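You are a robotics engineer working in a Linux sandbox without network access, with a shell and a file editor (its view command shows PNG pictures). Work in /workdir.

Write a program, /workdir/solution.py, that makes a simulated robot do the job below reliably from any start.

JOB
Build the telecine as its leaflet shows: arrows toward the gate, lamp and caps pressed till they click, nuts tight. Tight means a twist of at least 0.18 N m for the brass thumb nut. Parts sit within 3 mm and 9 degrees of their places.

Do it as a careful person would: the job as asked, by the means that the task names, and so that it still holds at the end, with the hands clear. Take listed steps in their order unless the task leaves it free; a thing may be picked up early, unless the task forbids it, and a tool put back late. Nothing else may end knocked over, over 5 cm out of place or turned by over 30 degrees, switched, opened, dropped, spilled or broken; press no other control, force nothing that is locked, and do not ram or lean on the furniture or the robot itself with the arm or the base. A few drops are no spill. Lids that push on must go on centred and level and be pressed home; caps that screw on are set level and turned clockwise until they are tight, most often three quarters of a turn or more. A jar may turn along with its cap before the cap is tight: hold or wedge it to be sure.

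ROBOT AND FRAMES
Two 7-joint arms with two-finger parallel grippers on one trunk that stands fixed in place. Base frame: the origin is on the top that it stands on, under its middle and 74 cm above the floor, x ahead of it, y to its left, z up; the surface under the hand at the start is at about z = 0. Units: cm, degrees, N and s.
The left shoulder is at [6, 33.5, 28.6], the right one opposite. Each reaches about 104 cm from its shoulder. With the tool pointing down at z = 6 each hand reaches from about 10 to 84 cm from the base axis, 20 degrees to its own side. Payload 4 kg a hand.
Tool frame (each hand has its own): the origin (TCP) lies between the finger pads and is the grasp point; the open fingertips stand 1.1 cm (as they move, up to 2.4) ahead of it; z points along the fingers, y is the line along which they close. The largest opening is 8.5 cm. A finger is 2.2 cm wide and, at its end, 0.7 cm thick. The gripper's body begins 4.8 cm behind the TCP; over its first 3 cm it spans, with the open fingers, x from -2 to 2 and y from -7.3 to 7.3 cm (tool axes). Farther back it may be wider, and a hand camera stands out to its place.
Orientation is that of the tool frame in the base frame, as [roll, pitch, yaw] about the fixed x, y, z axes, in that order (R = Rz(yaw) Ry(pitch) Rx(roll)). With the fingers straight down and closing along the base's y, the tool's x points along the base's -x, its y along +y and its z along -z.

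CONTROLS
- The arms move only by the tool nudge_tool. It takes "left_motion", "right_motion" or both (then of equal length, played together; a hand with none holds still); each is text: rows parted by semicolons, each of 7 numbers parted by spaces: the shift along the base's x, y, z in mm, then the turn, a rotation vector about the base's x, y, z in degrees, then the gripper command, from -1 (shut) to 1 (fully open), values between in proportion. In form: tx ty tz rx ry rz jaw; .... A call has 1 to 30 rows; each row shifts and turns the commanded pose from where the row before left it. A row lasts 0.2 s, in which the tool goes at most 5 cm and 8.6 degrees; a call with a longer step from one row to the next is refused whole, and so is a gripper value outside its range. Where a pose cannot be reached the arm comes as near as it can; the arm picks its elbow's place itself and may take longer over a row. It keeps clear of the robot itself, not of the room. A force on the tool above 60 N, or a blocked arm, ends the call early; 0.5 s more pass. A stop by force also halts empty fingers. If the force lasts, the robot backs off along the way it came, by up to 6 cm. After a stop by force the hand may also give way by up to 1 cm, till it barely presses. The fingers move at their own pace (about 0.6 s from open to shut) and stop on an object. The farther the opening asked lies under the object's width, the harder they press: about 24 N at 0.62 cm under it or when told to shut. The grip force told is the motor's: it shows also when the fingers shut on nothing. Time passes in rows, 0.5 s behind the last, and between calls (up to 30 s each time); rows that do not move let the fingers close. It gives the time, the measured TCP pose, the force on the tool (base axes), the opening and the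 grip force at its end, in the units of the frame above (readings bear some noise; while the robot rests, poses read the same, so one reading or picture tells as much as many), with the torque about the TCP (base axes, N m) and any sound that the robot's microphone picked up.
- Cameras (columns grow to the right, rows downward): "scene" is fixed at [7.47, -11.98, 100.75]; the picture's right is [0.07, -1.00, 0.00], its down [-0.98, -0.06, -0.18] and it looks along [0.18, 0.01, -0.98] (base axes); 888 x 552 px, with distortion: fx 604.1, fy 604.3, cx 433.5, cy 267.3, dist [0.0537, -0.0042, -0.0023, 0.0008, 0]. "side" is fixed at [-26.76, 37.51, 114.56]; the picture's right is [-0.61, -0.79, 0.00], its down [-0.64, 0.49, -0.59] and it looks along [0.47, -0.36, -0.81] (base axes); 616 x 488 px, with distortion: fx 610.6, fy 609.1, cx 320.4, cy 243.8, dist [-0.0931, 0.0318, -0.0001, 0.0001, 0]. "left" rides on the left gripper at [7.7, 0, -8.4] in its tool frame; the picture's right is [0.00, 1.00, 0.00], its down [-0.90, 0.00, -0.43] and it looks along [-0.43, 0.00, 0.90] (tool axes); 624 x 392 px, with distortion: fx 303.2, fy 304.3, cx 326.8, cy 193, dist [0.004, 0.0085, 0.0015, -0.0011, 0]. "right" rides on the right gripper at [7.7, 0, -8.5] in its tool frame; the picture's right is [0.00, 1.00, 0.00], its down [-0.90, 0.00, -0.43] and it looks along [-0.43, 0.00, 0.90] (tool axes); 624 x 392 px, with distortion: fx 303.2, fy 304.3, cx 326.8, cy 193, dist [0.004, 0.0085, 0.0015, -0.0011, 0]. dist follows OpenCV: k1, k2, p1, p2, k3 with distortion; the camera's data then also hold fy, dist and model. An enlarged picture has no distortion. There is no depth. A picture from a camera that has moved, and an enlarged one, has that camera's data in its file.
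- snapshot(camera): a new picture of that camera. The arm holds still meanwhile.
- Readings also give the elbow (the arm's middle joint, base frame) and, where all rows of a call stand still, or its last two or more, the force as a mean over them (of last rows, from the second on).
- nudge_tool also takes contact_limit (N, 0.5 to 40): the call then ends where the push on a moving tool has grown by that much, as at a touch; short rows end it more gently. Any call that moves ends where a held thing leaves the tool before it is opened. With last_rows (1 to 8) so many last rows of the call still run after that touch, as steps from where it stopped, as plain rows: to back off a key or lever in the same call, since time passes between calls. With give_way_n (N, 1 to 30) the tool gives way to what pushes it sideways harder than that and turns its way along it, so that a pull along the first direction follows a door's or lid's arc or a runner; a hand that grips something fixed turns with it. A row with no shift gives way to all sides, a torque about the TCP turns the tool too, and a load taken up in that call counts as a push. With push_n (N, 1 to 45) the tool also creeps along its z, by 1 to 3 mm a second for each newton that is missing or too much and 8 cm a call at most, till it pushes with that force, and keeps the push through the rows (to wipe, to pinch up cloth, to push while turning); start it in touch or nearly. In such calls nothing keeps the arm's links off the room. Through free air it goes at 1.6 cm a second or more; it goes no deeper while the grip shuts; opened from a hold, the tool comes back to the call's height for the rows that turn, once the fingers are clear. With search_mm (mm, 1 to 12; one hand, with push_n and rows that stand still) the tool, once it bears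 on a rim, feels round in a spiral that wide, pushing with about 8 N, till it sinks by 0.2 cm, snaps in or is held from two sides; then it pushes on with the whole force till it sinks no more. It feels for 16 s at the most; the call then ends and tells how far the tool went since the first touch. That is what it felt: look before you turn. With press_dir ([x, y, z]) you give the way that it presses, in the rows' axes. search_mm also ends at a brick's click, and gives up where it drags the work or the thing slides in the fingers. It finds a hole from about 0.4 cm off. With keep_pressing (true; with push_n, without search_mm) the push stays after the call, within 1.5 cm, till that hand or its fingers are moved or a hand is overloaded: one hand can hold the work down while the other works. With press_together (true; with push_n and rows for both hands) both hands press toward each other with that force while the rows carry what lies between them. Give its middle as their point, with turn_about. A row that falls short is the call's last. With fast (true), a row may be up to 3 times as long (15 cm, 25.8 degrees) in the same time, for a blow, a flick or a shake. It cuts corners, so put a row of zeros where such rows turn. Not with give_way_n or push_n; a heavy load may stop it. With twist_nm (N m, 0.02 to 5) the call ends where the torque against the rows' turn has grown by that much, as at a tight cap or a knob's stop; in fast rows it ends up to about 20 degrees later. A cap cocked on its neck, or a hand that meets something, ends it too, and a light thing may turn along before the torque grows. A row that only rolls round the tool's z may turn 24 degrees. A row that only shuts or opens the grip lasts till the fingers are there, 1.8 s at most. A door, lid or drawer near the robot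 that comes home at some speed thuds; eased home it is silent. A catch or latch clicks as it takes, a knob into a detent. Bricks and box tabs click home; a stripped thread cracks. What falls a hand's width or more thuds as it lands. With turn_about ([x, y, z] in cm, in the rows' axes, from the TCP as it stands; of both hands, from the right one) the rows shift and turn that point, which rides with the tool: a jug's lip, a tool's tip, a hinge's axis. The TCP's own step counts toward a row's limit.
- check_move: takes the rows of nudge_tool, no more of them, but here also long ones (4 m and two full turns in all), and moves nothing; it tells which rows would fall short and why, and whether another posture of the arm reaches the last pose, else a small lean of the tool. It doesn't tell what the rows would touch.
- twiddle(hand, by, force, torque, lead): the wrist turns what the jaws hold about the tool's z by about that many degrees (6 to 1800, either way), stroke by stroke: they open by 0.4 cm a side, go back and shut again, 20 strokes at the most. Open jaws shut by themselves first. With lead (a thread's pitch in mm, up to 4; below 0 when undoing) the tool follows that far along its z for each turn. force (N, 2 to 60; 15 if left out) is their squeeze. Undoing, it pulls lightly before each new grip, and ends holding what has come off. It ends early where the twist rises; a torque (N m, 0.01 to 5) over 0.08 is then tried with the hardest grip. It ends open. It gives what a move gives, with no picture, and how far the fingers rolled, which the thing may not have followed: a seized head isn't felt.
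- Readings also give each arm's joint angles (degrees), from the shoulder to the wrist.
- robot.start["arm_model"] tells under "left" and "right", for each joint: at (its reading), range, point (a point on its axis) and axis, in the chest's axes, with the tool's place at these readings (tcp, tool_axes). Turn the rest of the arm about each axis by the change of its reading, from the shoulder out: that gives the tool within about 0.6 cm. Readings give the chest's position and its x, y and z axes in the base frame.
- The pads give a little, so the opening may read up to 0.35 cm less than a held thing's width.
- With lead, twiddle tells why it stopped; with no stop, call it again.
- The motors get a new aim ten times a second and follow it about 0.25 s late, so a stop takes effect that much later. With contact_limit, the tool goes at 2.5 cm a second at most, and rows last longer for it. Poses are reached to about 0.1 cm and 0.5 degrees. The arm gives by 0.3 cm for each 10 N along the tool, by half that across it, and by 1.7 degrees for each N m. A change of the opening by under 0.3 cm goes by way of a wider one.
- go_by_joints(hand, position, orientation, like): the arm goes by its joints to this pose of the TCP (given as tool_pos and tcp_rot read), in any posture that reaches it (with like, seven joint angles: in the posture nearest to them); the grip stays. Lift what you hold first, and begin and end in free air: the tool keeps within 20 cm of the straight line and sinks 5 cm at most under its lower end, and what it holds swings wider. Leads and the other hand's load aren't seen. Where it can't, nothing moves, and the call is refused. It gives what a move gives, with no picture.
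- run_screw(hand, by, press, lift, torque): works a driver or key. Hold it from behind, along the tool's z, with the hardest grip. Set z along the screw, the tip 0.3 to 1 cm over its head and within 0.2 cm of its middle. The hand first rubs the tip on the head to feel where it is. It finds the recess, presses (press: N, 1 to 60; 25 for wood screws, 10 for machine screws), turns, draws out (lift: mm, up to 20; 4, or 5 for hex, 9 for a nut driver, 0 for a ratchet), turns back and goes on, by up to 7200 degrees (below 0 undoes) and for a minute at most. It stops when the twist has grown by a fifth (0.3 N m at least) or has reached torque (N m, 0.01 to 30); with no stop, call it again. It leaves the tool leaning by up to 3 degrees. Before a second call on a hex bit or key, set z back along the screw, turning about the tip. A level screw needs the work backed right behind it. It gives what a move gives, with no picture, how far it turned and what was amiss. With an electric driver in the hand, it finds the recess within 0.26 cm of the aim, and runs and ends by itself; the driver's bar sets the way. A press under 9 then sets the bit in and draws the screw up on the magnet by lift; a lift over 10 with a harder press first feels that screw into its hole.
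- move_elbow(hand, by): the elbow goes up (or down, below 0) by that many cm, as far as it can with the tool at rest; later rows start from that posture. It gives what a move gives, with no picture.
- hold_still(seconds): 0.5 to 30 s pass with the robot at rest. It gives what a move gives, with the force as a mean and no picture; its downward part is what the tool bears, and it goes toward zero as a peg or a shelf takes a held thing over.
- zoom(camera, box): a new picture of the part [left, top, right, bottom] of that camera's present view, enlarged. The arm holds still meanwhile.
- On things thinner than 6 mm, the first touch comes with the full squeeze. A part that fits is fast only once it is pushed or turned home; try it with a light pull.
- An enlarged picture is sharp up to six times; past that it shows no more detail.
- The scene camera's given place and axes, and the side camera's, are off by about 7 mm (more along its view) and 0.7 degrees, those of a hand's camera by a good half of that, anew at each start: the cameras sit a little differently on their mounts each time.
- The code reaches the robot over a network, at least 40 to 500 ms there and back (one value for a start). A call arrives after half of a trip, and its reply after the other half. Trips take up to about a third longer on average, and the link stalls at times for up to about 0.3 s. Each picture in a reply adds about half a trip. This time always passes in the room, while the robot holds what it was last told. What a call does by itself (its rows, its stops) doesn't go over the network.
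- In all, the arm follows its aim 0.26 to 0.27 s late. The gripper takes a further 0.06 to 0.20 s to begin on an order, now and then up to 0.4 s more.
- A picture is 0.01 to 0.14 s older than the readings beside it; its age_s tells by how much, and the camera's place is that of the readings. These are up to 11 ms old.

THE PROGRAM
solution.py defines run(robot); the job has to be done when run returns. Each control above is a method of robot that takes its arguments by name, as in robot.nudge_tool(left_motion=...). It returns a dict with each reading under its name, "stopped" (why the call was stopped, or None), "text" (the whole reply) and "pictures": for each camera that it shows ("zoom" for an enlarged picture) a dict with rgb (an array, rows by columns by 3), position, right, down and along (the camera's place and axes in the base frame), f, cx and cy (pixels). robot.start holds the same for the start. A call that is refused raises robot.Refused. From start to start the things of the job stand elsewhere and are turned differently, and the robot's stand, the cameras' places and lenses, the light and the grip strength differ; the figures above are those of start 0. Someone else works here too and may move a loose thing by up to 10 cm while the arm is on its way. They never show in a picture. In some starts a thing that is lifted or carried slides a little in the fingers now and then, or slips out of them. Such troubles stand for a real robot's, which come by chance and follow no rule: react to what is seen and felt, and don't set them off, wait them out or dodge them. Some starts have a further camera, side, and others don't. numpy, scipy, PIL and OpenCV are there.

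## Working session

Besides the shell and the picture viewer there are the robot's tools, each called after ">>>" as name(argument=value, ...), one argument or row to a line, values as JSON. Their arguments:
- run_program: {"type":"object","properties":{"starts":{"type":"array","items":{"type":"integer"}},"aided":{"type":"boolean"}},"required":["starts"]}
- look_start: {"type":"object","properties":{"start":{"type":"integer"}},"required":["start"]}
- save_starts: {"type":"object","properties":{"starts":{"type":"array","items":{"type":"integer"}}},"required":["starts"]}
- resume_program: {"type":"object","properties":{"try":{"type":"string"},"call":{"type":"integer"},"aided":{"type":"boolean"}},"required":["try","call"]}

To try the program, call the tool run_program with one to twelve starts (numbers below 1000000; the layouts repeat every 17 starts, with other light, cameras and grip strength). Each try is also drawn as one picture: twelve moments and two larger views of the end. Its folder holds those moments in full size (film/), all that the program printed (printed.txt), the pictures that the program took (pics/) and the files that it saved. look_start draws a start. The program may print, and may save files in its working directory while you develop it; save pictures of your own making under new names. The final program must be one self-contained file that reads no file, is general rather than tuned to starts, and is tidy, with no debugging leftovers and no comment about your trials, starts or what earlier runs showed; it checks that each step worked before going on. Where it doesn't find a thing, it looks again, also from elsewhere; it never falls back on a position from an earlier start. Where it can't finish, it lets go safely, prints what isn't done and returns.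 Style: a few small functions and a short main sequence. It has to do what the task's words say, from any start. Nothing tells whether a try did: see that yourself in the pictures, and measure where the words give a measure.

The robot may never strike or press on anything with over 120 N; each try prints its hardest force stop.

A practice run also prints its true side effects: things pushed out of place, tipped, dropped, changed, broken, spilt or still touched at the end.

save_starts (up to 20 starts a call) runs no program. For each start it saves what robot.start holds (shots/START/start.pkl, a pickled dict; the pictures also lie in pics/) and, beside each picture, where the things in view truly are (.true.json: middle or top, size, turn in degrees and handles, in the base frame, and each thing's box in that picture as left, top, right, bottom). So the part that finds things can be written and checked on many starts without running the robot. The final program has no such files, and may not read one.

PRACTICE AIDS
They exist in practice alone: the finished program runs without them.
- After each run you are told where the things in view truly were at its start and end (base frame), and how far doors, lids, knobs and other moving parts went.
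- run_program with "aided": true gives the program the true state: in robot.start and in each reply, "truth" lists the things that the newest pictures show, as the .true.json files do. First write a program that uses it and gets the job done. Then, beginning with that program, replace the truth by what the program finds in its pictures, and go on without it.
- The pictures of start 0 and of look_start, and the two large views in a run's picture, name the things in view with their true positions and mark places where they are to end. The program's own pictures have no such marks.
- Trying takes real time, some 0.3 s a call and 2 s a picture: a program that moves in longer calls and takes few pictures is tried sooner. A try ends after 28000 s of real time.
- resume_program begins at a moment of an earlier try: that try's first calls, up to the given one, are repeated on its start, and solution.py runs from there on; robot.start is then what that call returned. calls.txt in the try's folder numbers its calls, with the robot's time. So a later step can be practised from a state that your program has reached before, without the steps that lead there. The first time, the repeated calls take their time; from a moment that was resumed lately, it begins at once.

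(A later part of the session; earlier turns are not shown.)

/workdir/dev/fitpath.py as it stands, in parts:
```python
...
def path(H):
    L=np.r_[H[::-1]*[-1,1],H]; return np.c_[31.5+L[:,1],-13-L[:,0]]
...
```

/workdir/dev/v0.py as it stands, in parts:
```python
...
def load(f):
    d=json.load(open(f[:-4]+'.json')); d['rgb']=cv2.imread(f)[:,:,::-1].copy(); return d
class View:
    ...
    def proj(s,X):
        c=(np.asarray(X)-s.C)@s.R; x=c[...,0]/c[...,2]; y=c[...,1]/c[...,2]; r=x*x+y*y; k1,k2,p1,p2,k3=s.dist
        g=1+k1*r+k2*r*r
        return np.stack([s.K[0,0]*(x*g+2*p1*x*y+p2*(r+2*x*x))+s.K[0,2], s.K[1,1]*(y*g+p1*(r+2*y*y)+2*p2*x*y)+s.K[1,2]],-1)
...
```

```bash
cd /workdir; cat > dev/colours.py <<'E'
import sys; sys.path.insert(0,'dev')
from v0 import *
import collections
np.set_printoptions(suppress=True,precision=2,linewidth=200)
S=collections.defaultdict(list); TB=[]
off={'steel sprocket':1.0,'white guide roller':.75,'orange cleaning roller':1.35,'brass thumb nut':.8,'black roller cap':.3,'red film gate':.3,'green lens block':1.0,'blue lamp block':1.0}
for f in sorted(glob.glob('shots/*/pics/*.png')):
    v=View(load(f)); L=np.log(cv2.GaussianBlur(v.rgb,(0,0),1)+8)
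    g=L[...,1]-(L[...,0]+L[...,2])/2
    tb=np.median(v.rgb[g>.08],0); TB.append(np.r_[tb,(g>.08).mean(),np.median(g[g>.08]),np.log(tb[0]/tb[2])])
    v.rgb=v.rgb/tb.astype(np.float32)*np.float32([125,152,138])
    for t in json.load(open(f[:-4]+'.true.json'))['things']:
        if t['name'] in off:
            b=t['box']; c=np.array([(b[0]+b[2])/2,(b[1]+b[3])/2])-.5
            if min(b)<0 or b[2]>v.rgb.shape[1] or b[3]>v.rgb.shape[0]: continue
            a=np.arange(16)/16*2*np.pi; X=np.c_[np.cos(a),np.sin(a),0*a]*off[t['name']]+t['centre']; X[:,2]*=2
            px=(v.proj(X)-v.proj(np.array(t['centre']))+c).astype(np.float32)
            col=np.median(cv2.remap(v.rgb,px[None,:,0],px[None,:,1],cv2.INTER_LINEAR)[0],0)
            h=cv2.cvtColor(col[None,None]/255,cv2.COLOR_RGB2HSV)[0,0]; l=np.log(col+8)
            S[t['name']].append([(h[0]+30)%360-30,h[1],h[2],l[1]-(l[0]+l[2])/2,l[0]-l[2]])
print(np.percentile(TB,[0,5,50,95,100],axis=0))
for k,v in S.items(): print(k,len(v),*np.percentile(v,[2,10,50,90,98],axis=0).T)
E
python3 dev/colours.py; python3 - <<'E'
import pickle,glob
for s in list(range(17,27))+list(range(28,38)):
    d=pickle.load(open(f'/workdir/shots/{s}/start.pkl','rb')); print(s,d['pictures']['scene']['position'],d['pictures']['scene']['f'],'side' in d['pictures'],d['right_tool_pos'],end=' | ')
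E
```

```text
17 [  6.48 -10.61 100.55] 612.7 True [45.76, -29.35, 27.27] | 18 [ 11.08   3.57 106.82] 631.6 True [40.16, -22.47, 36.3] | 19 [ 1.82 15.66 98.71] 654.9 True [41.22, -35.46, 31.16] | 20 [  4.21 -19.32 100.93] 692.2 True [45.52, -29.71, 32.7] | 21 [  9.65   2.51 107.25] 565.4 True [46.01, -62.69, 30.57] | 22 [ 22.59 -24.05 105.87] 476.4 True [16.64, -66.21, 33.67] | 23 [ -3.57 -12.42 100.54] 559.2 True [48.76, -24.04, 31.13] | 24 [ -5.2  -0.  102.3] 545.2 True [36.86, -7.53, 34.33] | 25 [-10.    12.21 103.  ] 627.1 True [37.59, -0.6, 35.73] | 26 [ -0.98 -13.7   99.33] 636.6 True [43.17, -15.87, 30.88] | 28 [  1.7    1.26 103.17] 616.1 True [37.5, -2.77, 27.96] | 29 [ 35.17 -63.03 109.19] 651.9 True [20.65, -78.15, 30.85] | 30 [ 5.65  4.23 99.6 ] 564.0 True [43.67, -14.43, 27.38] | 31 [ 8.0000e-02 -1.0350e+01  1.0765e+02] 615.0 True [49.9, -21.49, 27.0] | 32 [ 32.88 -14.71 105.82] 528.8 True [48.26, -25.0, 26.21] | 33 [  1.75  -3.74 107.17] 639.4 True [53.19, -34.94, 28.06] | 34 [ 9.9  17.65 96.43] 627.2 True [47.27, -26.87, 31.83] | 35 [-15.64 -13.2  135.98] 756.4 True [47.51, -26.39, 26.25] | 36 [ -1.18   7.28 100.14] 706.7 True [34.67, -30.17, 35.81] | 37 [ 11.2 -24.  102. ] 534.2 True [42.16, -34.34, 27.46] | Traceback (most recent call last):
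  File "/workdir/dev/colours.py", line 14, in <module>
    b=t['box']; c=np.array([(b[0]+b[2])/2,(b[1]+b[3])/2])-.5
      ~^^^^^^^
KeyError: 'box'
```

```bash
cd /workdir && ls && ls dev runs view shots && cat dev/kin.py && cat dev/v0.py && cat dev/fitpath.py
```

```text
dev
pics
runs
shots
solution.py
start0
view
dev:
colours.py
fitpath.py
fitpath2.py
fix0.npy
grid.py
kin.py
meas.py
mont.py
v0.py

runs:
002_start0
003_start6
004_start0
005_start0
006_start0
007_start0
008_start0
009_start0
010_start10
010_start27
010_start44

shots:
0
1
10
11
12
13
14
15
16
17
18
19
2
20
21
22
23
24
25
26
28
29
3
30
31
32
33
34
35
36
37
4
5
6
7
8
9

view:
a.png
b.png
import numpy as np, pickle, time, os
from scipy.spatial.transform import Rotation as Rot

def rz(a): return Rot.from_euler('z',a,degrees=True).as_matrix()
def ry(a): return Rot.from_euler('y',a,degrees=True).as_matrix()
def rx(a): return Rot.from_euler('x',a,degrees=True).as_matrix()
def tool_R(yaw,tilt=0): return rz(yaw)@rx(180)@ry(tilt)
class Kin:
    def __init__(s,start,hand):
        m=start['arm_model'][hand]; c=np.array(start['chest position'])
        s.at=np.array(m['at']); s.lim=np.array(m['range']); s.pt=np.array(m['point'])+c
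        s.ax=np.array(m['axis']); s.ax/=np.linalg.norm(s.ax,axis=1)[:,None]
        s.tcp=np.array(m['tcp'])+c; s.R0=Rot.from_matrix(np.array(m['tool_axes']).T).as_matrix()
        s.sg=1 if hand=='right' else -1
    def fk(s,q):
        R=np.eye(3); t=np.zeros(3); P=[];A=[]
        Rs=Rot.from_rotvec(s.ax*np.radians(np.array(q)-s.at)[:,None]).as_matrix()
        for i in range(7):
            P.append(R@s.pt[i]+t); A.append(R@s.ax[i])
            t=R@(s.pt[i]-Rs[i]@s.pt[i])+t; R=R@Rs[i]
        return R@s.tcp+t,R@s.R0,np.array(P),np.array(A)
    def ik(s,p,R,q=None):
        p=np.array(p,float)
        if q is None:
            w=p-31*R[:,2]-s.pt[0]
            az=np.degrees(np.arctan2(w[1],w[0]))
            q=np.array([s.sg*az,35,0,100,0,45,0.])
            R1=s.fk(q)[1]
            a=np.degrees(np.arctan2(R[:,0]@R1[:,1],R[:,0]@R1[:,0]))
            q[6]=a*np.sign(s.fk(q)[3][6]@R1[:,2])
        q=np.array(q,float)
        W=np.array([1,1,.15,1,1,1,1])
        for it in range(100):
            p1,R1,P,A=s.fk(q)
            e=np.r_[p-p1,30*Rot.from_matrix(R@R1.T).as_rotvec()]
            if np.linalg.norm(e)<0.01: return q,0
            J=np.r_[np.cross(A,p1-P).T,30*A.T]*W
            d=np.degrees(W*(J.T@np.linalg.solve(J@J.T+0.5*np.eye(6),e)))
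            q+=d*min(1,15/np.abs(d).max())
            q[6]=(q[6]+180)%360-180
            q[:6]=np.clip(q[:6],s.lim[:6,0],s.lim[:6,1])
        return q,np.linalg.norm(e)
class Hand:
    def __init__(s,robot,name):
        s.robot=robot; s.name=name; s.r=robot.start; s.jaw=1
        if 'arm_model' in robot.start: s.kin=Kin(robot.start,name)
    @property
    def p(s): return np.array(s.r[s.name+'_tool_pos'])
    @property
    def R(s): return Rot.from_euler('xyz',s.r[s.name+'_tcp_rot'],degrees=True).as_matrix()
    def show(s,tag=''):
        r=s.r;n=s.name
        extra=[l for l in r['text'].split('\n') if not l.startswith(('left','right','chest','t:'))]
        print(tag,n,'t',r['t'],r[n+'_tool_pos'],r[n+'_tcp_rot'],'F',r[n+'_ft_force'],r[n+'_moment'],'w',r[n+'_grip_width'],r[n+'_grasp_force'],'q',r[n+'_joint angles'],r['stopped'],extra)
    def rows(s,rows,**k):
        s.r=s.robot.nudge_tool(**{s.name+'_motion':';'.join(' '.join(f'{v:.4f}' for v in r) for r in rows)},**k)
        return s.r
    def move(s,p,R=None,step=4.,**k):
        R=s.R if R is None else R
        d=(np.array(p)-s.p); w=Rot.from_matrix(R@s.R.T).as_rotvec(degrees=True)
        n=int(max(np.linalg.norm(d)/step,np.linalg.norm(w)/8))+1
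        rows=[np.r_[d*10/n,w/n,s.jaw]]*n
        while rows:
            s.rows(rows[:30],**k); rows=rows[30:]
            if s.r['stopped']: break
        return s.r
    def joints(s,p,R):
        q,e=s.kin.ik(p,R)
        s.r=s.robot.go_by_joints(hand=s.name,position=[float(v) for v in p],orientation=Rot.from_matrix(R).as_euler('xyz',degrees=True).tolist(),like=q.tolist())
        return q,e
    def grip(s,w):
        s.jaw=max(-1,min(1,w/4.25-1)); return s.rows([[0]*6+[s.jaw]])
    def zoom_at(s,X,half):
        pic=s.robot.start['pictures'][s.name] if s.name in s.robot.start['pictures'] else dict(f=303.2,cx=326.8,cy=193)
        C=s.p+s.R@[7.7,0,-8.45]; Rc=s.R@np.array([[0,1,0],[-.9028,0,-.43],[-.43,0,.9028]]).T
        c=Rc.T@(np.array(X)-C); u=pic['cx']+pic['f']*c[0]/c[2]; v=pic['cy']+pic['f']*c[1]/c[2]; h=pic['f']*half/c[2]
        r=s.robot.zoom(camera=s.name,box=[int(max(0,u-h)),int(max(0,v-h)),int(min(624,u+h)),int(min(392,v+h))])
        return dict(r['pictures']['zoom'],tp=s.p,tR=s.R,truth=r.get('truth'))
    def snap(s):
        r=s.robot.snapshot(camera=s.name)
        return dict(r['pictures'][s.name],tp=s.p,tR=s.R,truth=r.get('truth'))
def ahead(w): return 2.4-5.7*(1-np.sqrt(1-((w/2-.6)/5.7)**2))
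def brief(h,tag):
    r=h.r;n=h.name
    extra=[l for l in r['text'].split('\n') if not l.startswith(('left_','right_','chest','t:','left joints','right joints'))]
    print(f'{tag:10s} t',r['t'],r[n+'_tool_pos'],r[n+'_tcp_rot'],'F',r[n+'_ft_force'],r[n+'_moment'],'w',r[n+'_grip_width'],r[n+'_grasp_force'],extra)
def dz(h,d,n=None,**k):
    n=n or int(abs(d)/2)+1
    h.rows([[0,0,d*10/n,0,0,0,h.jaw]]*n,**k)
def pick(h,xy,yaw,w,tip):
    z=tip+ahead(w)
    h.joints([*xy,z+10],tool_R(yaw)); h.jaw=(w+1.6)/4.25-1; dz(h,-10); brief(h,'down'); h.grip(0); brief(h,'grip'); dz(h,10); return z
def where(h,name):
    d=h.zoom_at(h.p-[0,0,1.5],3.5)
    print('   truth',[(t['centre'],t['yaw'],t['tilt']) for t in d['truth'] if name in t['name'] or 'base' in t['name']])
def W(u,v): return [31.5+v,-13-u]
import json,cv2,glob,numpy as np
from scipy.spatial.transform import Rotation as Rot
from scipy import ndimage as ndi
from scipy.optimize import least_squares
def load(f):
    d=json.load(open(f[:-4]+'.json')); d['rgb']=cv2.imread(f)[:,:,::-1].copy(); return d
class View:
    def __init__(s,d,fix=np.zeros(6)):
        s.d=d; s.rgb=d['rgb'].astype(np.float32)
        s.R0=Rot.from_matrix(np.array([d['right'],d['down'],d['along']]).T).as_matrix(); s.C0=np.array(d['position'])
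        s.K=np.array([[d['f'],0,d['cx']-.5],[0,d.get('fy',d['f']),d['cy']-.5],[0,0,1]]); s.dist=np.array(d.get('dist',[0]*5),float)
        s.set(fix)
    def set(s,fix):
        s.C=s.C0+s.R0@fix[:3]; s.R=s.R0@Rot.from_rotvec(fix[3:6],degrees=True).as_matrix()
    def proj(s,X):
        c=(np.asarray(X)-s.C)@s.R; x=c[...,0]/c[...,2]; y=c[...,1]/c[...,2]; r=x*x+y*y; k1,k2,p1,p2,k3=s.dist
        g=1+k1*r+k2*r*r
        return np.stack([s.K[0,0]*(x*g+2*p1*x*y+p2*(r+2*x*x))+s.K[0,2], s.K[1,1]*(y*g+p1*(r+2*y*y)+2*p2*x*y)+s.K[1,2]],-1)
    def rays(s,px):
        n=cv2.undistortPoints(np.array(px,float).reshape(-1,1,2),s.K,s.dist).reshape(-1,2); return np.c_[n,np.ones(len(n))]
    def hit(s,rays,z):
        d=rays@s.R.T; return s.C+d*((z-s.C[2])/d[:,2])[:,None]
    def sample(s,X):
        px=s.proj(X).astype(np.float32); return cv2.remap(s.rgb,px[...,0],px[...,1],cv2.INTER_CUBIC,borderValue=(np.nan,)*3)
import sys; sys.path.insert(0,'dev')
from v0 import *
sc=View(load('runs/002_start0/pics/005_zoom.png'))
px=[(120,73),(225,85),(257,122),(244,179),(118,348),(110,402),(145,424),(189,400),(249,266),(284,253),(622,272),(657,290),(702,430),(742,458),(781,440),(777,386),(670,202),(665,145),(700,112),(806,112)]
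P=sc.hit(sc.rays(px),3.6); L=np.c_[-(P[:,1]-P[:,1].mean()),P[:,0]-31.5]
H=(L[10:]+L[9::-1]*[-1,1])/2; print(H.round(2))
fs=sorted(glob.glob('runs/004_start0/pics/*right.png'))[1:]+sorted(glob.glob('runs/004_start0/pics/*zoom.png'))[:14]
V=[View(load(f)) for f in fs]
H[:,1]-=H[0,1]-0.25
def path(H):
    L=np.r_[H[::-1]*[-1,1],H]; return np.c_[31.5+L[:,1],-13-L[:,0]]
def measure(v,W,z,w):
    out=[]
    for i in range(len(W)-1):
        a,b=W[i],W[i+1]; l=np.linalg.norm(b-a); t=(b-a)/l; n=np.array([-t[1],t[0]])
        s=np.arange(.25,l-.2,.2); o=np.arange(-w-.2,w+.2,.01)
        X=a+s[:,None,None]*t+o[None,:,None]*n; X=np.concatenate([X,np.full(X.shape[:2]+(1,),z)],-1)
        g=np.log(v.sample(X).mean(-1).clip(1)); g=ndi.gaussian_filter1d(g,3,axis=1)
        r=np.minimum(g[:,:-40],g[:,40:])-g[:,20:-20]; r2=(g[:,:-40]+g[:,40:])/2-g[:,20:-20]
        for k in range(len(s)):
            if np.isnan(r[k]).any(): continue
            j=r[k].argmax()
            if r[k,j]<.12 or j<4 or j>r.shape[1]-5: continue
            j=j-3+r2[k,j-3:j+4].argmax()
            c=(X[k,j+20]-v.C)@v.R; out.append((i,*(c/c[2])))
    return np.array(out).reshape(-1,4)
x=np.r_[np.zeros(6),3.6,0,0,H.ravel(),np.zeros(4)]
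def world(x):
    W=path(x[9:29].reshape(-1,2)); c=np.array([31.5,-13]); a=np.radians(x[8])
    return (W-c)@np.array([[np.cos(a),np.sin(a)],[-np.sin(a),np.cos(a)]])+c+[0,x[7]]
for w in (.8,.5,.3,.15,.15):
    for v in V: v.set(x[:6])
    M=[measure(v,world(x),x[6],w) for v in V]
    def res(x,split=False):
        W=world(x); t=np.diff(W,axis=0); t/=np.linalg.norm(t,axis=1)[:,None]; n=np.c_[-t[:,1],t[:,0]]; o=[]
        for v,m in zip(V,M):
            v.set(x[:6]); i=m[:,0].astype(int); rays=m[:,1:].copy()
            if 'dist' not in v.d: rays[:,:2]+=x[29:31]/303
            rays[:,:2]*=1+x[31]/100
            X=v.hit(rays,x[6]); o.append(((X[:,:2]-W[i])*n[i]).sum(1))
        return o if split else np.concatenate(o+[(x[9:27]-np.ravel([(6.3,0),(7.6,-.6),(9.5,-5.8),(11,-6.8),(12.4,-6),(12.2,-4),(8,2.8),(7.7,5),(9,6.4)]))*.01,(x[27:29]-[13.1,6.6])*.01,x[32:]])
    x=least_squares(res,x,loss='cauchy',f_scale=w/6).x
    print(x[:9].round(3),x[29:].round(3))
print([(len(r),round(float(np.median(np.abs(r))),3)) for r in res(x,True) if len(r)])
print(x[9:29].reshape(-1,2).round(3).tolist())
np.save('dev/fix0.npy',x)
```

```bash
cd /workdir && cat dev/mont.py dev/colours.py && cat solution.py | tail -80 && ls shots/0 shots/0/pics && cat shots/0/pics/000_scene.true.json | head -80 && cat shots/0/pics/000_scene.json
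```

```text
import sys, cv2, numpy as np
def mont(ims, cols, scale=1):
    ims=[cv2.imread(i) if isinstance(i,str) else i for i in ims]
    h=max(i.shape[0] for i in ims); w=max(i.shape[1] for i in ims)
    rows=(len(ims)+cols-1)//cols
    out=np.zeros((rows*h,cols*w,3),np.uint8)
    for k,i in enumerate(ims):
        if i.ndim==2: i=cv2.cvtColor(i,cv2.COLOR_GRAY2BGR)
        out[k//cols*h:k//cols*h+i.shape[0],k%cols*w:k%cols*w+i.shape[1]]=i
    if scale!=1: out=cv2.resize(out,None,fx=scale,fy=scale,interpolation=cv2.INTER_AREA if scale<1 else cv2.INTER_CUBIC)
    return out
if __name__=='__main__':
    cv2.imwrite(sys.argv[1],mont(sys.argv[4:],int(sys.argv[2]),float(sys.argv[3])))
import sys; sys.path.insert(0,'dev')
from v0 import *
import collections
np.set_printoptions(suppress=True,precision=2,linewidth=200)
S=collections.defaultdict(list); TB=[]
off={'steel sprocket':1.0,'white guide roller':.75,'orange cleaning roller':1.35,'brass thumb nut':.8,'black roller cap':.3,'red film gate':.3,'green lens block':1.0,'blue lamp block':1.0}
for f in sorted(glob.glob('shots/*/pics/*.png')):
    v=View(load(f)); L=np.log(cv2.GaussianBlur(v.rgb,(0,0),1)+8)
    g=L[...,1]-(L[...,0]+L[...,2])/2
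    tb=np.median(v.rgb[g>.08],0); TB.append(np.r_[tb,(g>.08).mean(),np.median(g[g>.08]),np.log(tb[0]/tb[2])])
    v.rgb=v.rgb/tb.astype(np.float32)*np.float32([125,152,138])
    for t in json.load(open(f[:-4]+'.true.json'))['things']:
        if t['name'] in off:
            b=t['box']; c=np.array([(b[0]+b[2])/2,(b[1]+b[3])/2])-.5
            if min(b)<0 or b[2]>v.rgb.shape[1] or b[3]>v.rgb.shape[0]: continue
            a=np.arange(16)/16*2*np.pi; X=np.c_[np.cos(a),np.sin(a),0*a]*off[t['name']]+t['centre']; X[:,2]*=2
            px=(v.proj(X)-v.proj(np.array(t['centre']))+c).astype(np.float32)
            col=np.median(cv2.remap(v.rgb,px[None,:,0],px[None,:,1],cv2.INTER_LINEAR)[0],0)
            h=cv2.cvtColor(col[None,None]/255,cv2.COLOR_RGB2HSV)[0,0]; l=np.log(col+8)
            S[t['name']].append([(h[0]+30)%360-30,h[1],h[2],l[1]-(l[0]+l[2])/2,l[0]-l[2]])
print(np.percentile(TB,[0,5,50,95,100],axis=0))
for k,v in S.items(): print(k,len(v),*np.percentile(v,[2,10,50,90,98],axis=0).T)
            p1,R1,P,A=s.fk(q)
            e=np.r_[p-p1,30*Rot.from_matrix(R@R1.T).as_rotvec()]
            if np.linalg.norm(e)<0.01: return q,0
            J=np.r_[np.cross(A,p1-P).T,30*A.T]*W
            d=np.degrees(W*(J.T@np.linalg.solve(J@J.T+0.5*np.eye(6),e)))
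            q+=d*min(1,15/np.abs(d).max())
            q[6]=(q[6]+180)%360-180
            q[:6]=np.clip(q[:6],s.lim[:6,0],s.lim[:6,1])
        return q,np.linalg.norm(e)
class Hand:
    def __init__(s,robot,name):
        s.robot=robot; s.name=name; s.r=robot.start; s.jaw=1
        if 'arm_model' in robot.start: s.kin=Kin(robot.start,name)
    @property
    def p(s): return np.array(s.r[s.name+'_tool_pos'])
    @property
    def R(s): return Rot.from_euler('xyz',s.r[s.name+'_tcp_rot'],degrees=True).as_matrix()
    def show(s,tag=''):
        r=s.r;n=s.name
        extra=[l for l in r['text'].split('\n') if not l.startswith(('left','right','chest','t:'))]
        print(tag,n,'t',r['t'],r[n+'_tool_pos'],r[n+'_tcp_rot'],'F',r[n+'_ft_force'],r[n+'_moment'],'w',r[n+'_grip_width'],r[n+'_grasp_force'],'q',r[n+'_joint angles'],r['stopped'],extra)
    def rows(s,rows,**k):
        s.r=s.robot.nudge_tool(**{s.name+'_motion':';'.join(' '.join(f'{v:.4f}' for v in r) for r in rows)},**k)
        return s.r
    def move(s,p,R=None,step=4.,**k):
        R=s.R if R is None else R
        d=(np.array(p)-s.p); w=Rot.from_matrix(R@s.R.T).as_rotvec(degrees=True)
        n=int(max(np.linalg.norm(d)/step,np.linalg.norm(w)/8))+1
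        rows=[np.r_[d*10/n,w/n,s.jaw]]*n
        while rows:
            s.rows(rows[:30],**k); rows=rows[30:]
            if s.r['stopped']: break
        return s.r
    def joints(s,p,R):
        q,e=s.kin.ik(p,R)
        s.r=s.robot.go_by_joints(hand=s.name,position=[float(v) for v in p],orientation=Rot.from_matrix(R).as_euler('xyz',degrees=True).tolist(),like=q.tolist())
        return q,e
    def grip(s,w):
        s.jaw=max(-1,min(1,w/4.25-1)); return s.rows([[0]*6+[s.jaw]])
    def zoom_at(s,X,half):
        pic=s.robot.start['pictures'][s.name] if s.name in s.robot.start['pictures'] else dict(f=303.2,cx=326.8,cy=193)
        C=s.p+s.R@[7.7,0,-8.45]; Rc=s.R@np.array([[0,1,0],[-.9028,0,-.43],[-.43,0,.9028]]).T
        c=Rc.T@(np.array(X)-C); u=pic['cx']+pic['f']*c[0]/c[2]; v=pic['cy']+pic['f']*c[1]/c[2]; h=pic['f']*half/c[2]
        r=s.robot.zoom(camera=s.name,box=[int(max(0,u-h)),int(max(0,v-h)),int(min(624,u+h)),int(min(392,v+h))])
        return dict(r['pictures']['zoom'],tp=s.p,tR=s.R,truth=r.get('truth'))
    def snap(s):
        r=s.robot.snapshot(camera=s.name)
        return dict(r['pictures'][s.name],tp=s.p,tR=s.R,truth=r.get('truth'))
def ahead(w): return 2.4-5.7*(1-np.sqrt(1-((w/2-.6)/5.7)**2))
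def brief(h,tag):
    r=h.r;n=h.name
    extra=[l for l in r['text'].split('\n') if not l.startswith(('left_','right_','chest','t:','left joints','right joints'))]
    print(f'{tag:10s} t',r['t'],r[n+'_tool_pos'],r[n+'_tcp_rot'],'F',r[n+'_ft_force'],r[n+'_moment'],'w',r[n+'_grip_width'],r[n+'_grasp_force'],extra)
def dz(h,d,n=None,**k):
    n=n or int(abs(d)/2)+1
    h.rows([[0,0,d*10/n,0,0,0,h.jaw]]*n,**k)
def pick(h,xy,yaw,w,tip):
    z=tip+ahead(w)
    h.joints([*xy,z+10],tool_R(yaw)); h.jaw=(w+1.6)/4.25-1; dz(h,-10); brief(h,'down'); h.grip(0); brief(h,'grip'); dz(h,10); return z
def where(h,name):
    d=h.zoom_at(h.p-[0,0,1.5],3.5)
    print('   truth',[(t['centre'],t['yaw'],t['tilt']) for t in d['truth'] if name in t['name'] or 'base' in t['name']])
def W(u,v): return [31.5+v,-13-u]
def run(robot):
    print('wall',time.time()%10000)
    L,h=Hand(robot,'left'),Hand(robot,'right')
    def go(a,p,R):
        try: q,e=a.joints(p,R); print(q.round(0),a.r[a.name+'_joint angles'])
        except robot.Refused as e: print(p,e)
    go(L,[32,36,25],tool_R(0))
    go(h,[30,-12,14],tool_R(0)); h.grip(4.5)
    go(L,[30,22,18],tool_R(90,-50)); L.snap()
    go(h,[30,-12,14],tool_R(90)); L.snap()
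    go(h,[32,-30,25],tool_R(0))
    go(L,[5,5+30,60],tool_R(90,-50))
    go(L,[28,12,18],tool_R(25,-45)); L.snap()
    go(h,[28,-20,22],tool_R(-35,-45)); h.snap()
    go(h,[36,-25,24],tool_R(70,-55)); h.snap()
    robot.snapshot(camera='side')
    print('wall',time.time()%10000)
shots/0:
pics
start.pkl

shots/0/pics:
000_left.json
000_left.png
000_left.true.json
000_right.json
000_right.png
000_right.true.json
000_scene.json
000_scene.png
000_scene.true.json
000_side.json
000_side.png
000_side.true.json
{"time_s": 0.0, "things": [{"name": "telecine base", "centre": [31.5, -13.0, 4.1], "size": [27.0, 16.5, 8.1], "yaw": -90.0, "tilt": 0, "foot_top_z": [0.0, 8.1], "box": [367, 178, 535, 287]}, {"name": "white guide roller", "centre": [30.8, 21.0, 1.2], "size": [2.3, 2.4, 2.4], "yaw": -135.0, "tilt": 0, "foot_top_z": [0.0, 2.4], "box": [241, 217, 260, 235]}, {"name": "orange cleaning roller", "centre": [45.6, -26.5, 1.2], "size": [3.7, 3.7, 2.4], "yaw": -94.0, "tilt": 0, "foot_top_z": [0.0, 2.4], "box": [522, 146, 546, 172]}, {"name": "steel sprocket", "centre": [46.9, 2.3, 1.2], "size": [3.1, 3.1, 2.4], "yaw": -160.0, "tilt": 0, "foot_top_z": [0.0, 2.4], "box": [359, 131, 378, 153]}, {"name": "white guide roller", "centre": [17.2, -1.4, 1.2], "size": [2.3, 2.4, 2.4], "yaw": 52.0, "tilt": 0, "foot_top_z": [0.0, 2.4], "box": [369, 306, 385, 322]}, {"name": "orange cleaning roller", "centre": [17.0, -33.9, 1.2], "size": [3.7, 3.7, 2.4], "yaw": 113.0, "tilt": 0, "foot_top_z": [0.0, 2.4], "box": [561, 315, 587, 339]}, {"name": "steel sprocket", "centre": [24.9, 8.4, 1.2], "size": [3.1, 3.1, 2.4], "yaw": -80.0, "tilt": 0, "foot_top_z": [0.0, 2.4], "box": [311, 255, 332, 276]}, {"name": "red film gate", "centre": [31.0, 8.7, 2.0], "size": [4.6, 1.4, 4.0], "yaw": 158.0, "tilt": 0,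 "foot_top_z": [0.0, 4.0], "box": [310, 212, 334, 244]}, {"name": "green lens block", "centre": [49.0, -19.1, 1.6], "size": [2.6, 2.6, 3.2], "yaw": 53.0, "tilt": 0, "foot_top_z": [0.0, 3.2], "box": [481, 124, 504, 150]}, {"name": "black roller cap", "centre": [20.3, -14.8, 0.8], "size": [1.7, 1.7, 1.6], "yaw": 121.0, "tilt": 0, "foot_top_z": [0.0, 1.6], "box": [453, 295, 464, 307]}, {"name": "brass thumb nut", "centre": [40.7, 5.9, 0.7], "size": [2.5, 2.5, 1.4], "yaw": -91.0, "tilt": 0, "foot_top_z": [0.0, 1.4], "box": [338, 168, 353, 184]}, {"name": "black roller cap", "centre": [18.0, -26.8, 0.8], "size": [1.7, 1.7, 1.6], "yaw": 2.0, "tilt": 0, "foot_top_z": [0.0, 1.6], "box": [524, 313, 536, 325]}, {"name": "brass thumb nut", "centre": [49.4, 8.0, 0.7], "size": [2.5, 2.5, 1.4], "yaw": -132.0, "tilt": 0, "foot_top_z": [0.0, 1.4], "box": [330, 120, 345, 136]}, {"name": "blue lamp block", "centre": [38.2, -40.8, 1.6], "size": [3.4, 2.4, 3.2], "yaw": 63.0, "tilt": 0, "foot_top_z": [0.0, 3.2], "box": [603, 191, 634, 217]}, {"name": "black trackball ring", "centre": [42.0, 29.5, 0.9], "size": [5.7, 5.7, 1.8], "yaw": 90.0, "tilt": 0, "foot_top_z": [0.0, 1.8], "box": [190, 144, 228, 178]}, {"name": "white trackball ring", "centre": [33.0, 29.5, 0.9], "size": [5.7, 5.7, 1.8], "yaw": 90.0, "tilt": 0, "foot_top_z": [0.0, 1.8], "box": [184, 194, 221, 229]}]}{"position": [7.47, -11.98, 100.75], "right": [0.0651, -0.9979, 0.0], "down": [-0.9809, -0.064, -0.1838], "along": [0.1835, 0.012, -0.983], "f": 604.1, "cx": 433.5, "cy": 267.3, "fy": 604.3, "dist": [0.0537, -0.0042, -0.0023, 0.0008, 0], "model": "radial", "age_s": 0.078}
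```

View /workdir/start0/pics/000_scene.png

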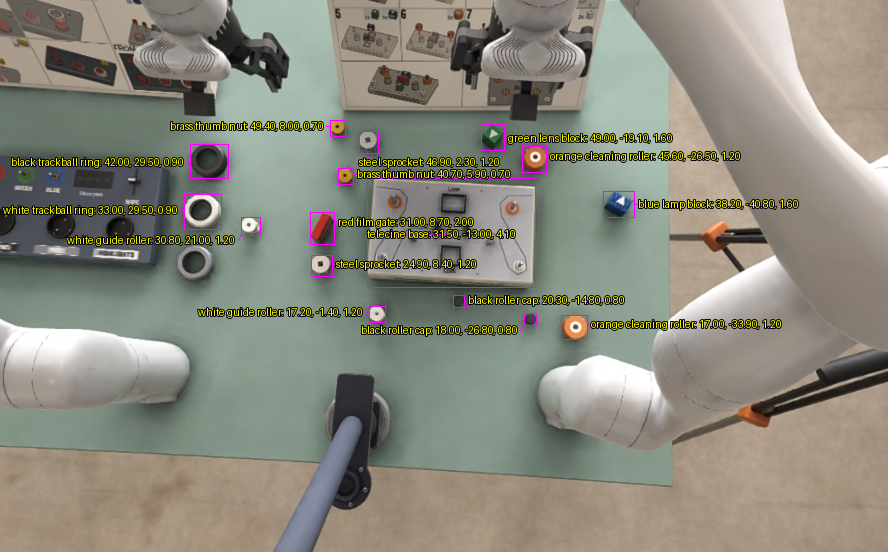

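```bash
cd /workdir && python3 dev/mont.py view/a.png 3 0.7 $(for i in 1 2 3 4 5 6 7 8 9; do echo shots/$i/pics/000_scene.png; done) && python3 dev/mont.py view/b.png 3 0.7 $(for i in 10 11 12 13 14 15 16 17 29; do echo shots/$i/pics/000_scene.png; done); sed -i "s/        if t\['name'\] in off:/        if t['name'] in off and 'box' in t:/" dev/colours.py; python3 dev/colours.py
```

```text
[[ 92.   104.    92.     0.09   0.08  -0.21]
 [101.   115.35 104.     0.21   0.09  -0.09]
 [128.   144.5  131.5    0.34   0.1   -0.02]
 [149.   168.   153.     0.45   0.11   0.05]
 [163.   184.   169.     0.61   0.13   0.13]]
steel sprocket 188 [ 57.19  72.04 105.76 156.5  178.81] [0.02 0.03 0.05 0.07 0.09] [0.4  0.47 0.71 0.94 1.08] [0.02 0.02 0.03 0.04 0.05] [-0.08 -0.04  0.01  0.04  0.07]
green lens block 101 [129.4  130.88 132.75 134.56 135.78] [0.39 0.47 0.53 0.56 0.56] [0.33 0.37 0.44 0.57 0.64] [0.39 0.5  0.59 0.62 0.64] [-0.24 -0.22 -0.19 -0.14 -0.09]
brass thumb nut 212 [41.77 42.5  44.24 46.21 49.95] [0.58 0.64 0.71 0.76 0.77] [0.37 0.46 0.72 0.9  0.98] [0.25 0.31 0.38 0.43 0.44] [0.77 0.92 1.13 1.29 1.34]
orange cleaning roller 181 [23.83 24.44 26.08 28.38 32.44] [0.48 0.57 0.7  0.75 0.78] [0.61 0.67 0.81 0.91 0.98] [0.01 0.02 0.08 0.13 0.17] [0.62 0.8  1.12 1.29 1.38]
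blue lamp block 83 [185.29 211.6  215.39 217.67 218.39] [0.19 0.49 0.62 0.67 0.71] [0.22 0.28 0.36 0.47 0.57] [-0.03 -0.02  0.01  0.06  0.09] [-1.06 -0.96 -0.83 -0.58 -0.19]
white guide roller 186 [ 74.93  85.05 106.84 147.56 179.05] [0.04 0.05 0.06 0.07 0.09] [0.69 0.75 0.94 1.02 1.08] [0.03 0.04 0.05 0.05 0.06] [-0.09 -0.03  0.01  0.04  0.05]
red film gate 98 [2.29 2.75 3.18 3.9  5.43] [0.55 0.73 0.77 0.8  0.81] [0.4  0.46 0.62 0.76 0.82] [-0.57 -0.55 -0.53 -0.45 -0.27] [0.72 1.17 1.33 1.41 1.47]
black roller cap 185 [ 42.13  54.06  84.92 136.   159.45] [0.02 0.03 0.05 0.07 0.1 ] [0.17 0.19 0.23 0.29 0.32] [0.01 0.02 0.03 0.04 0.08] [-0.04 -0.01  0.02  0.05  0.07]
```

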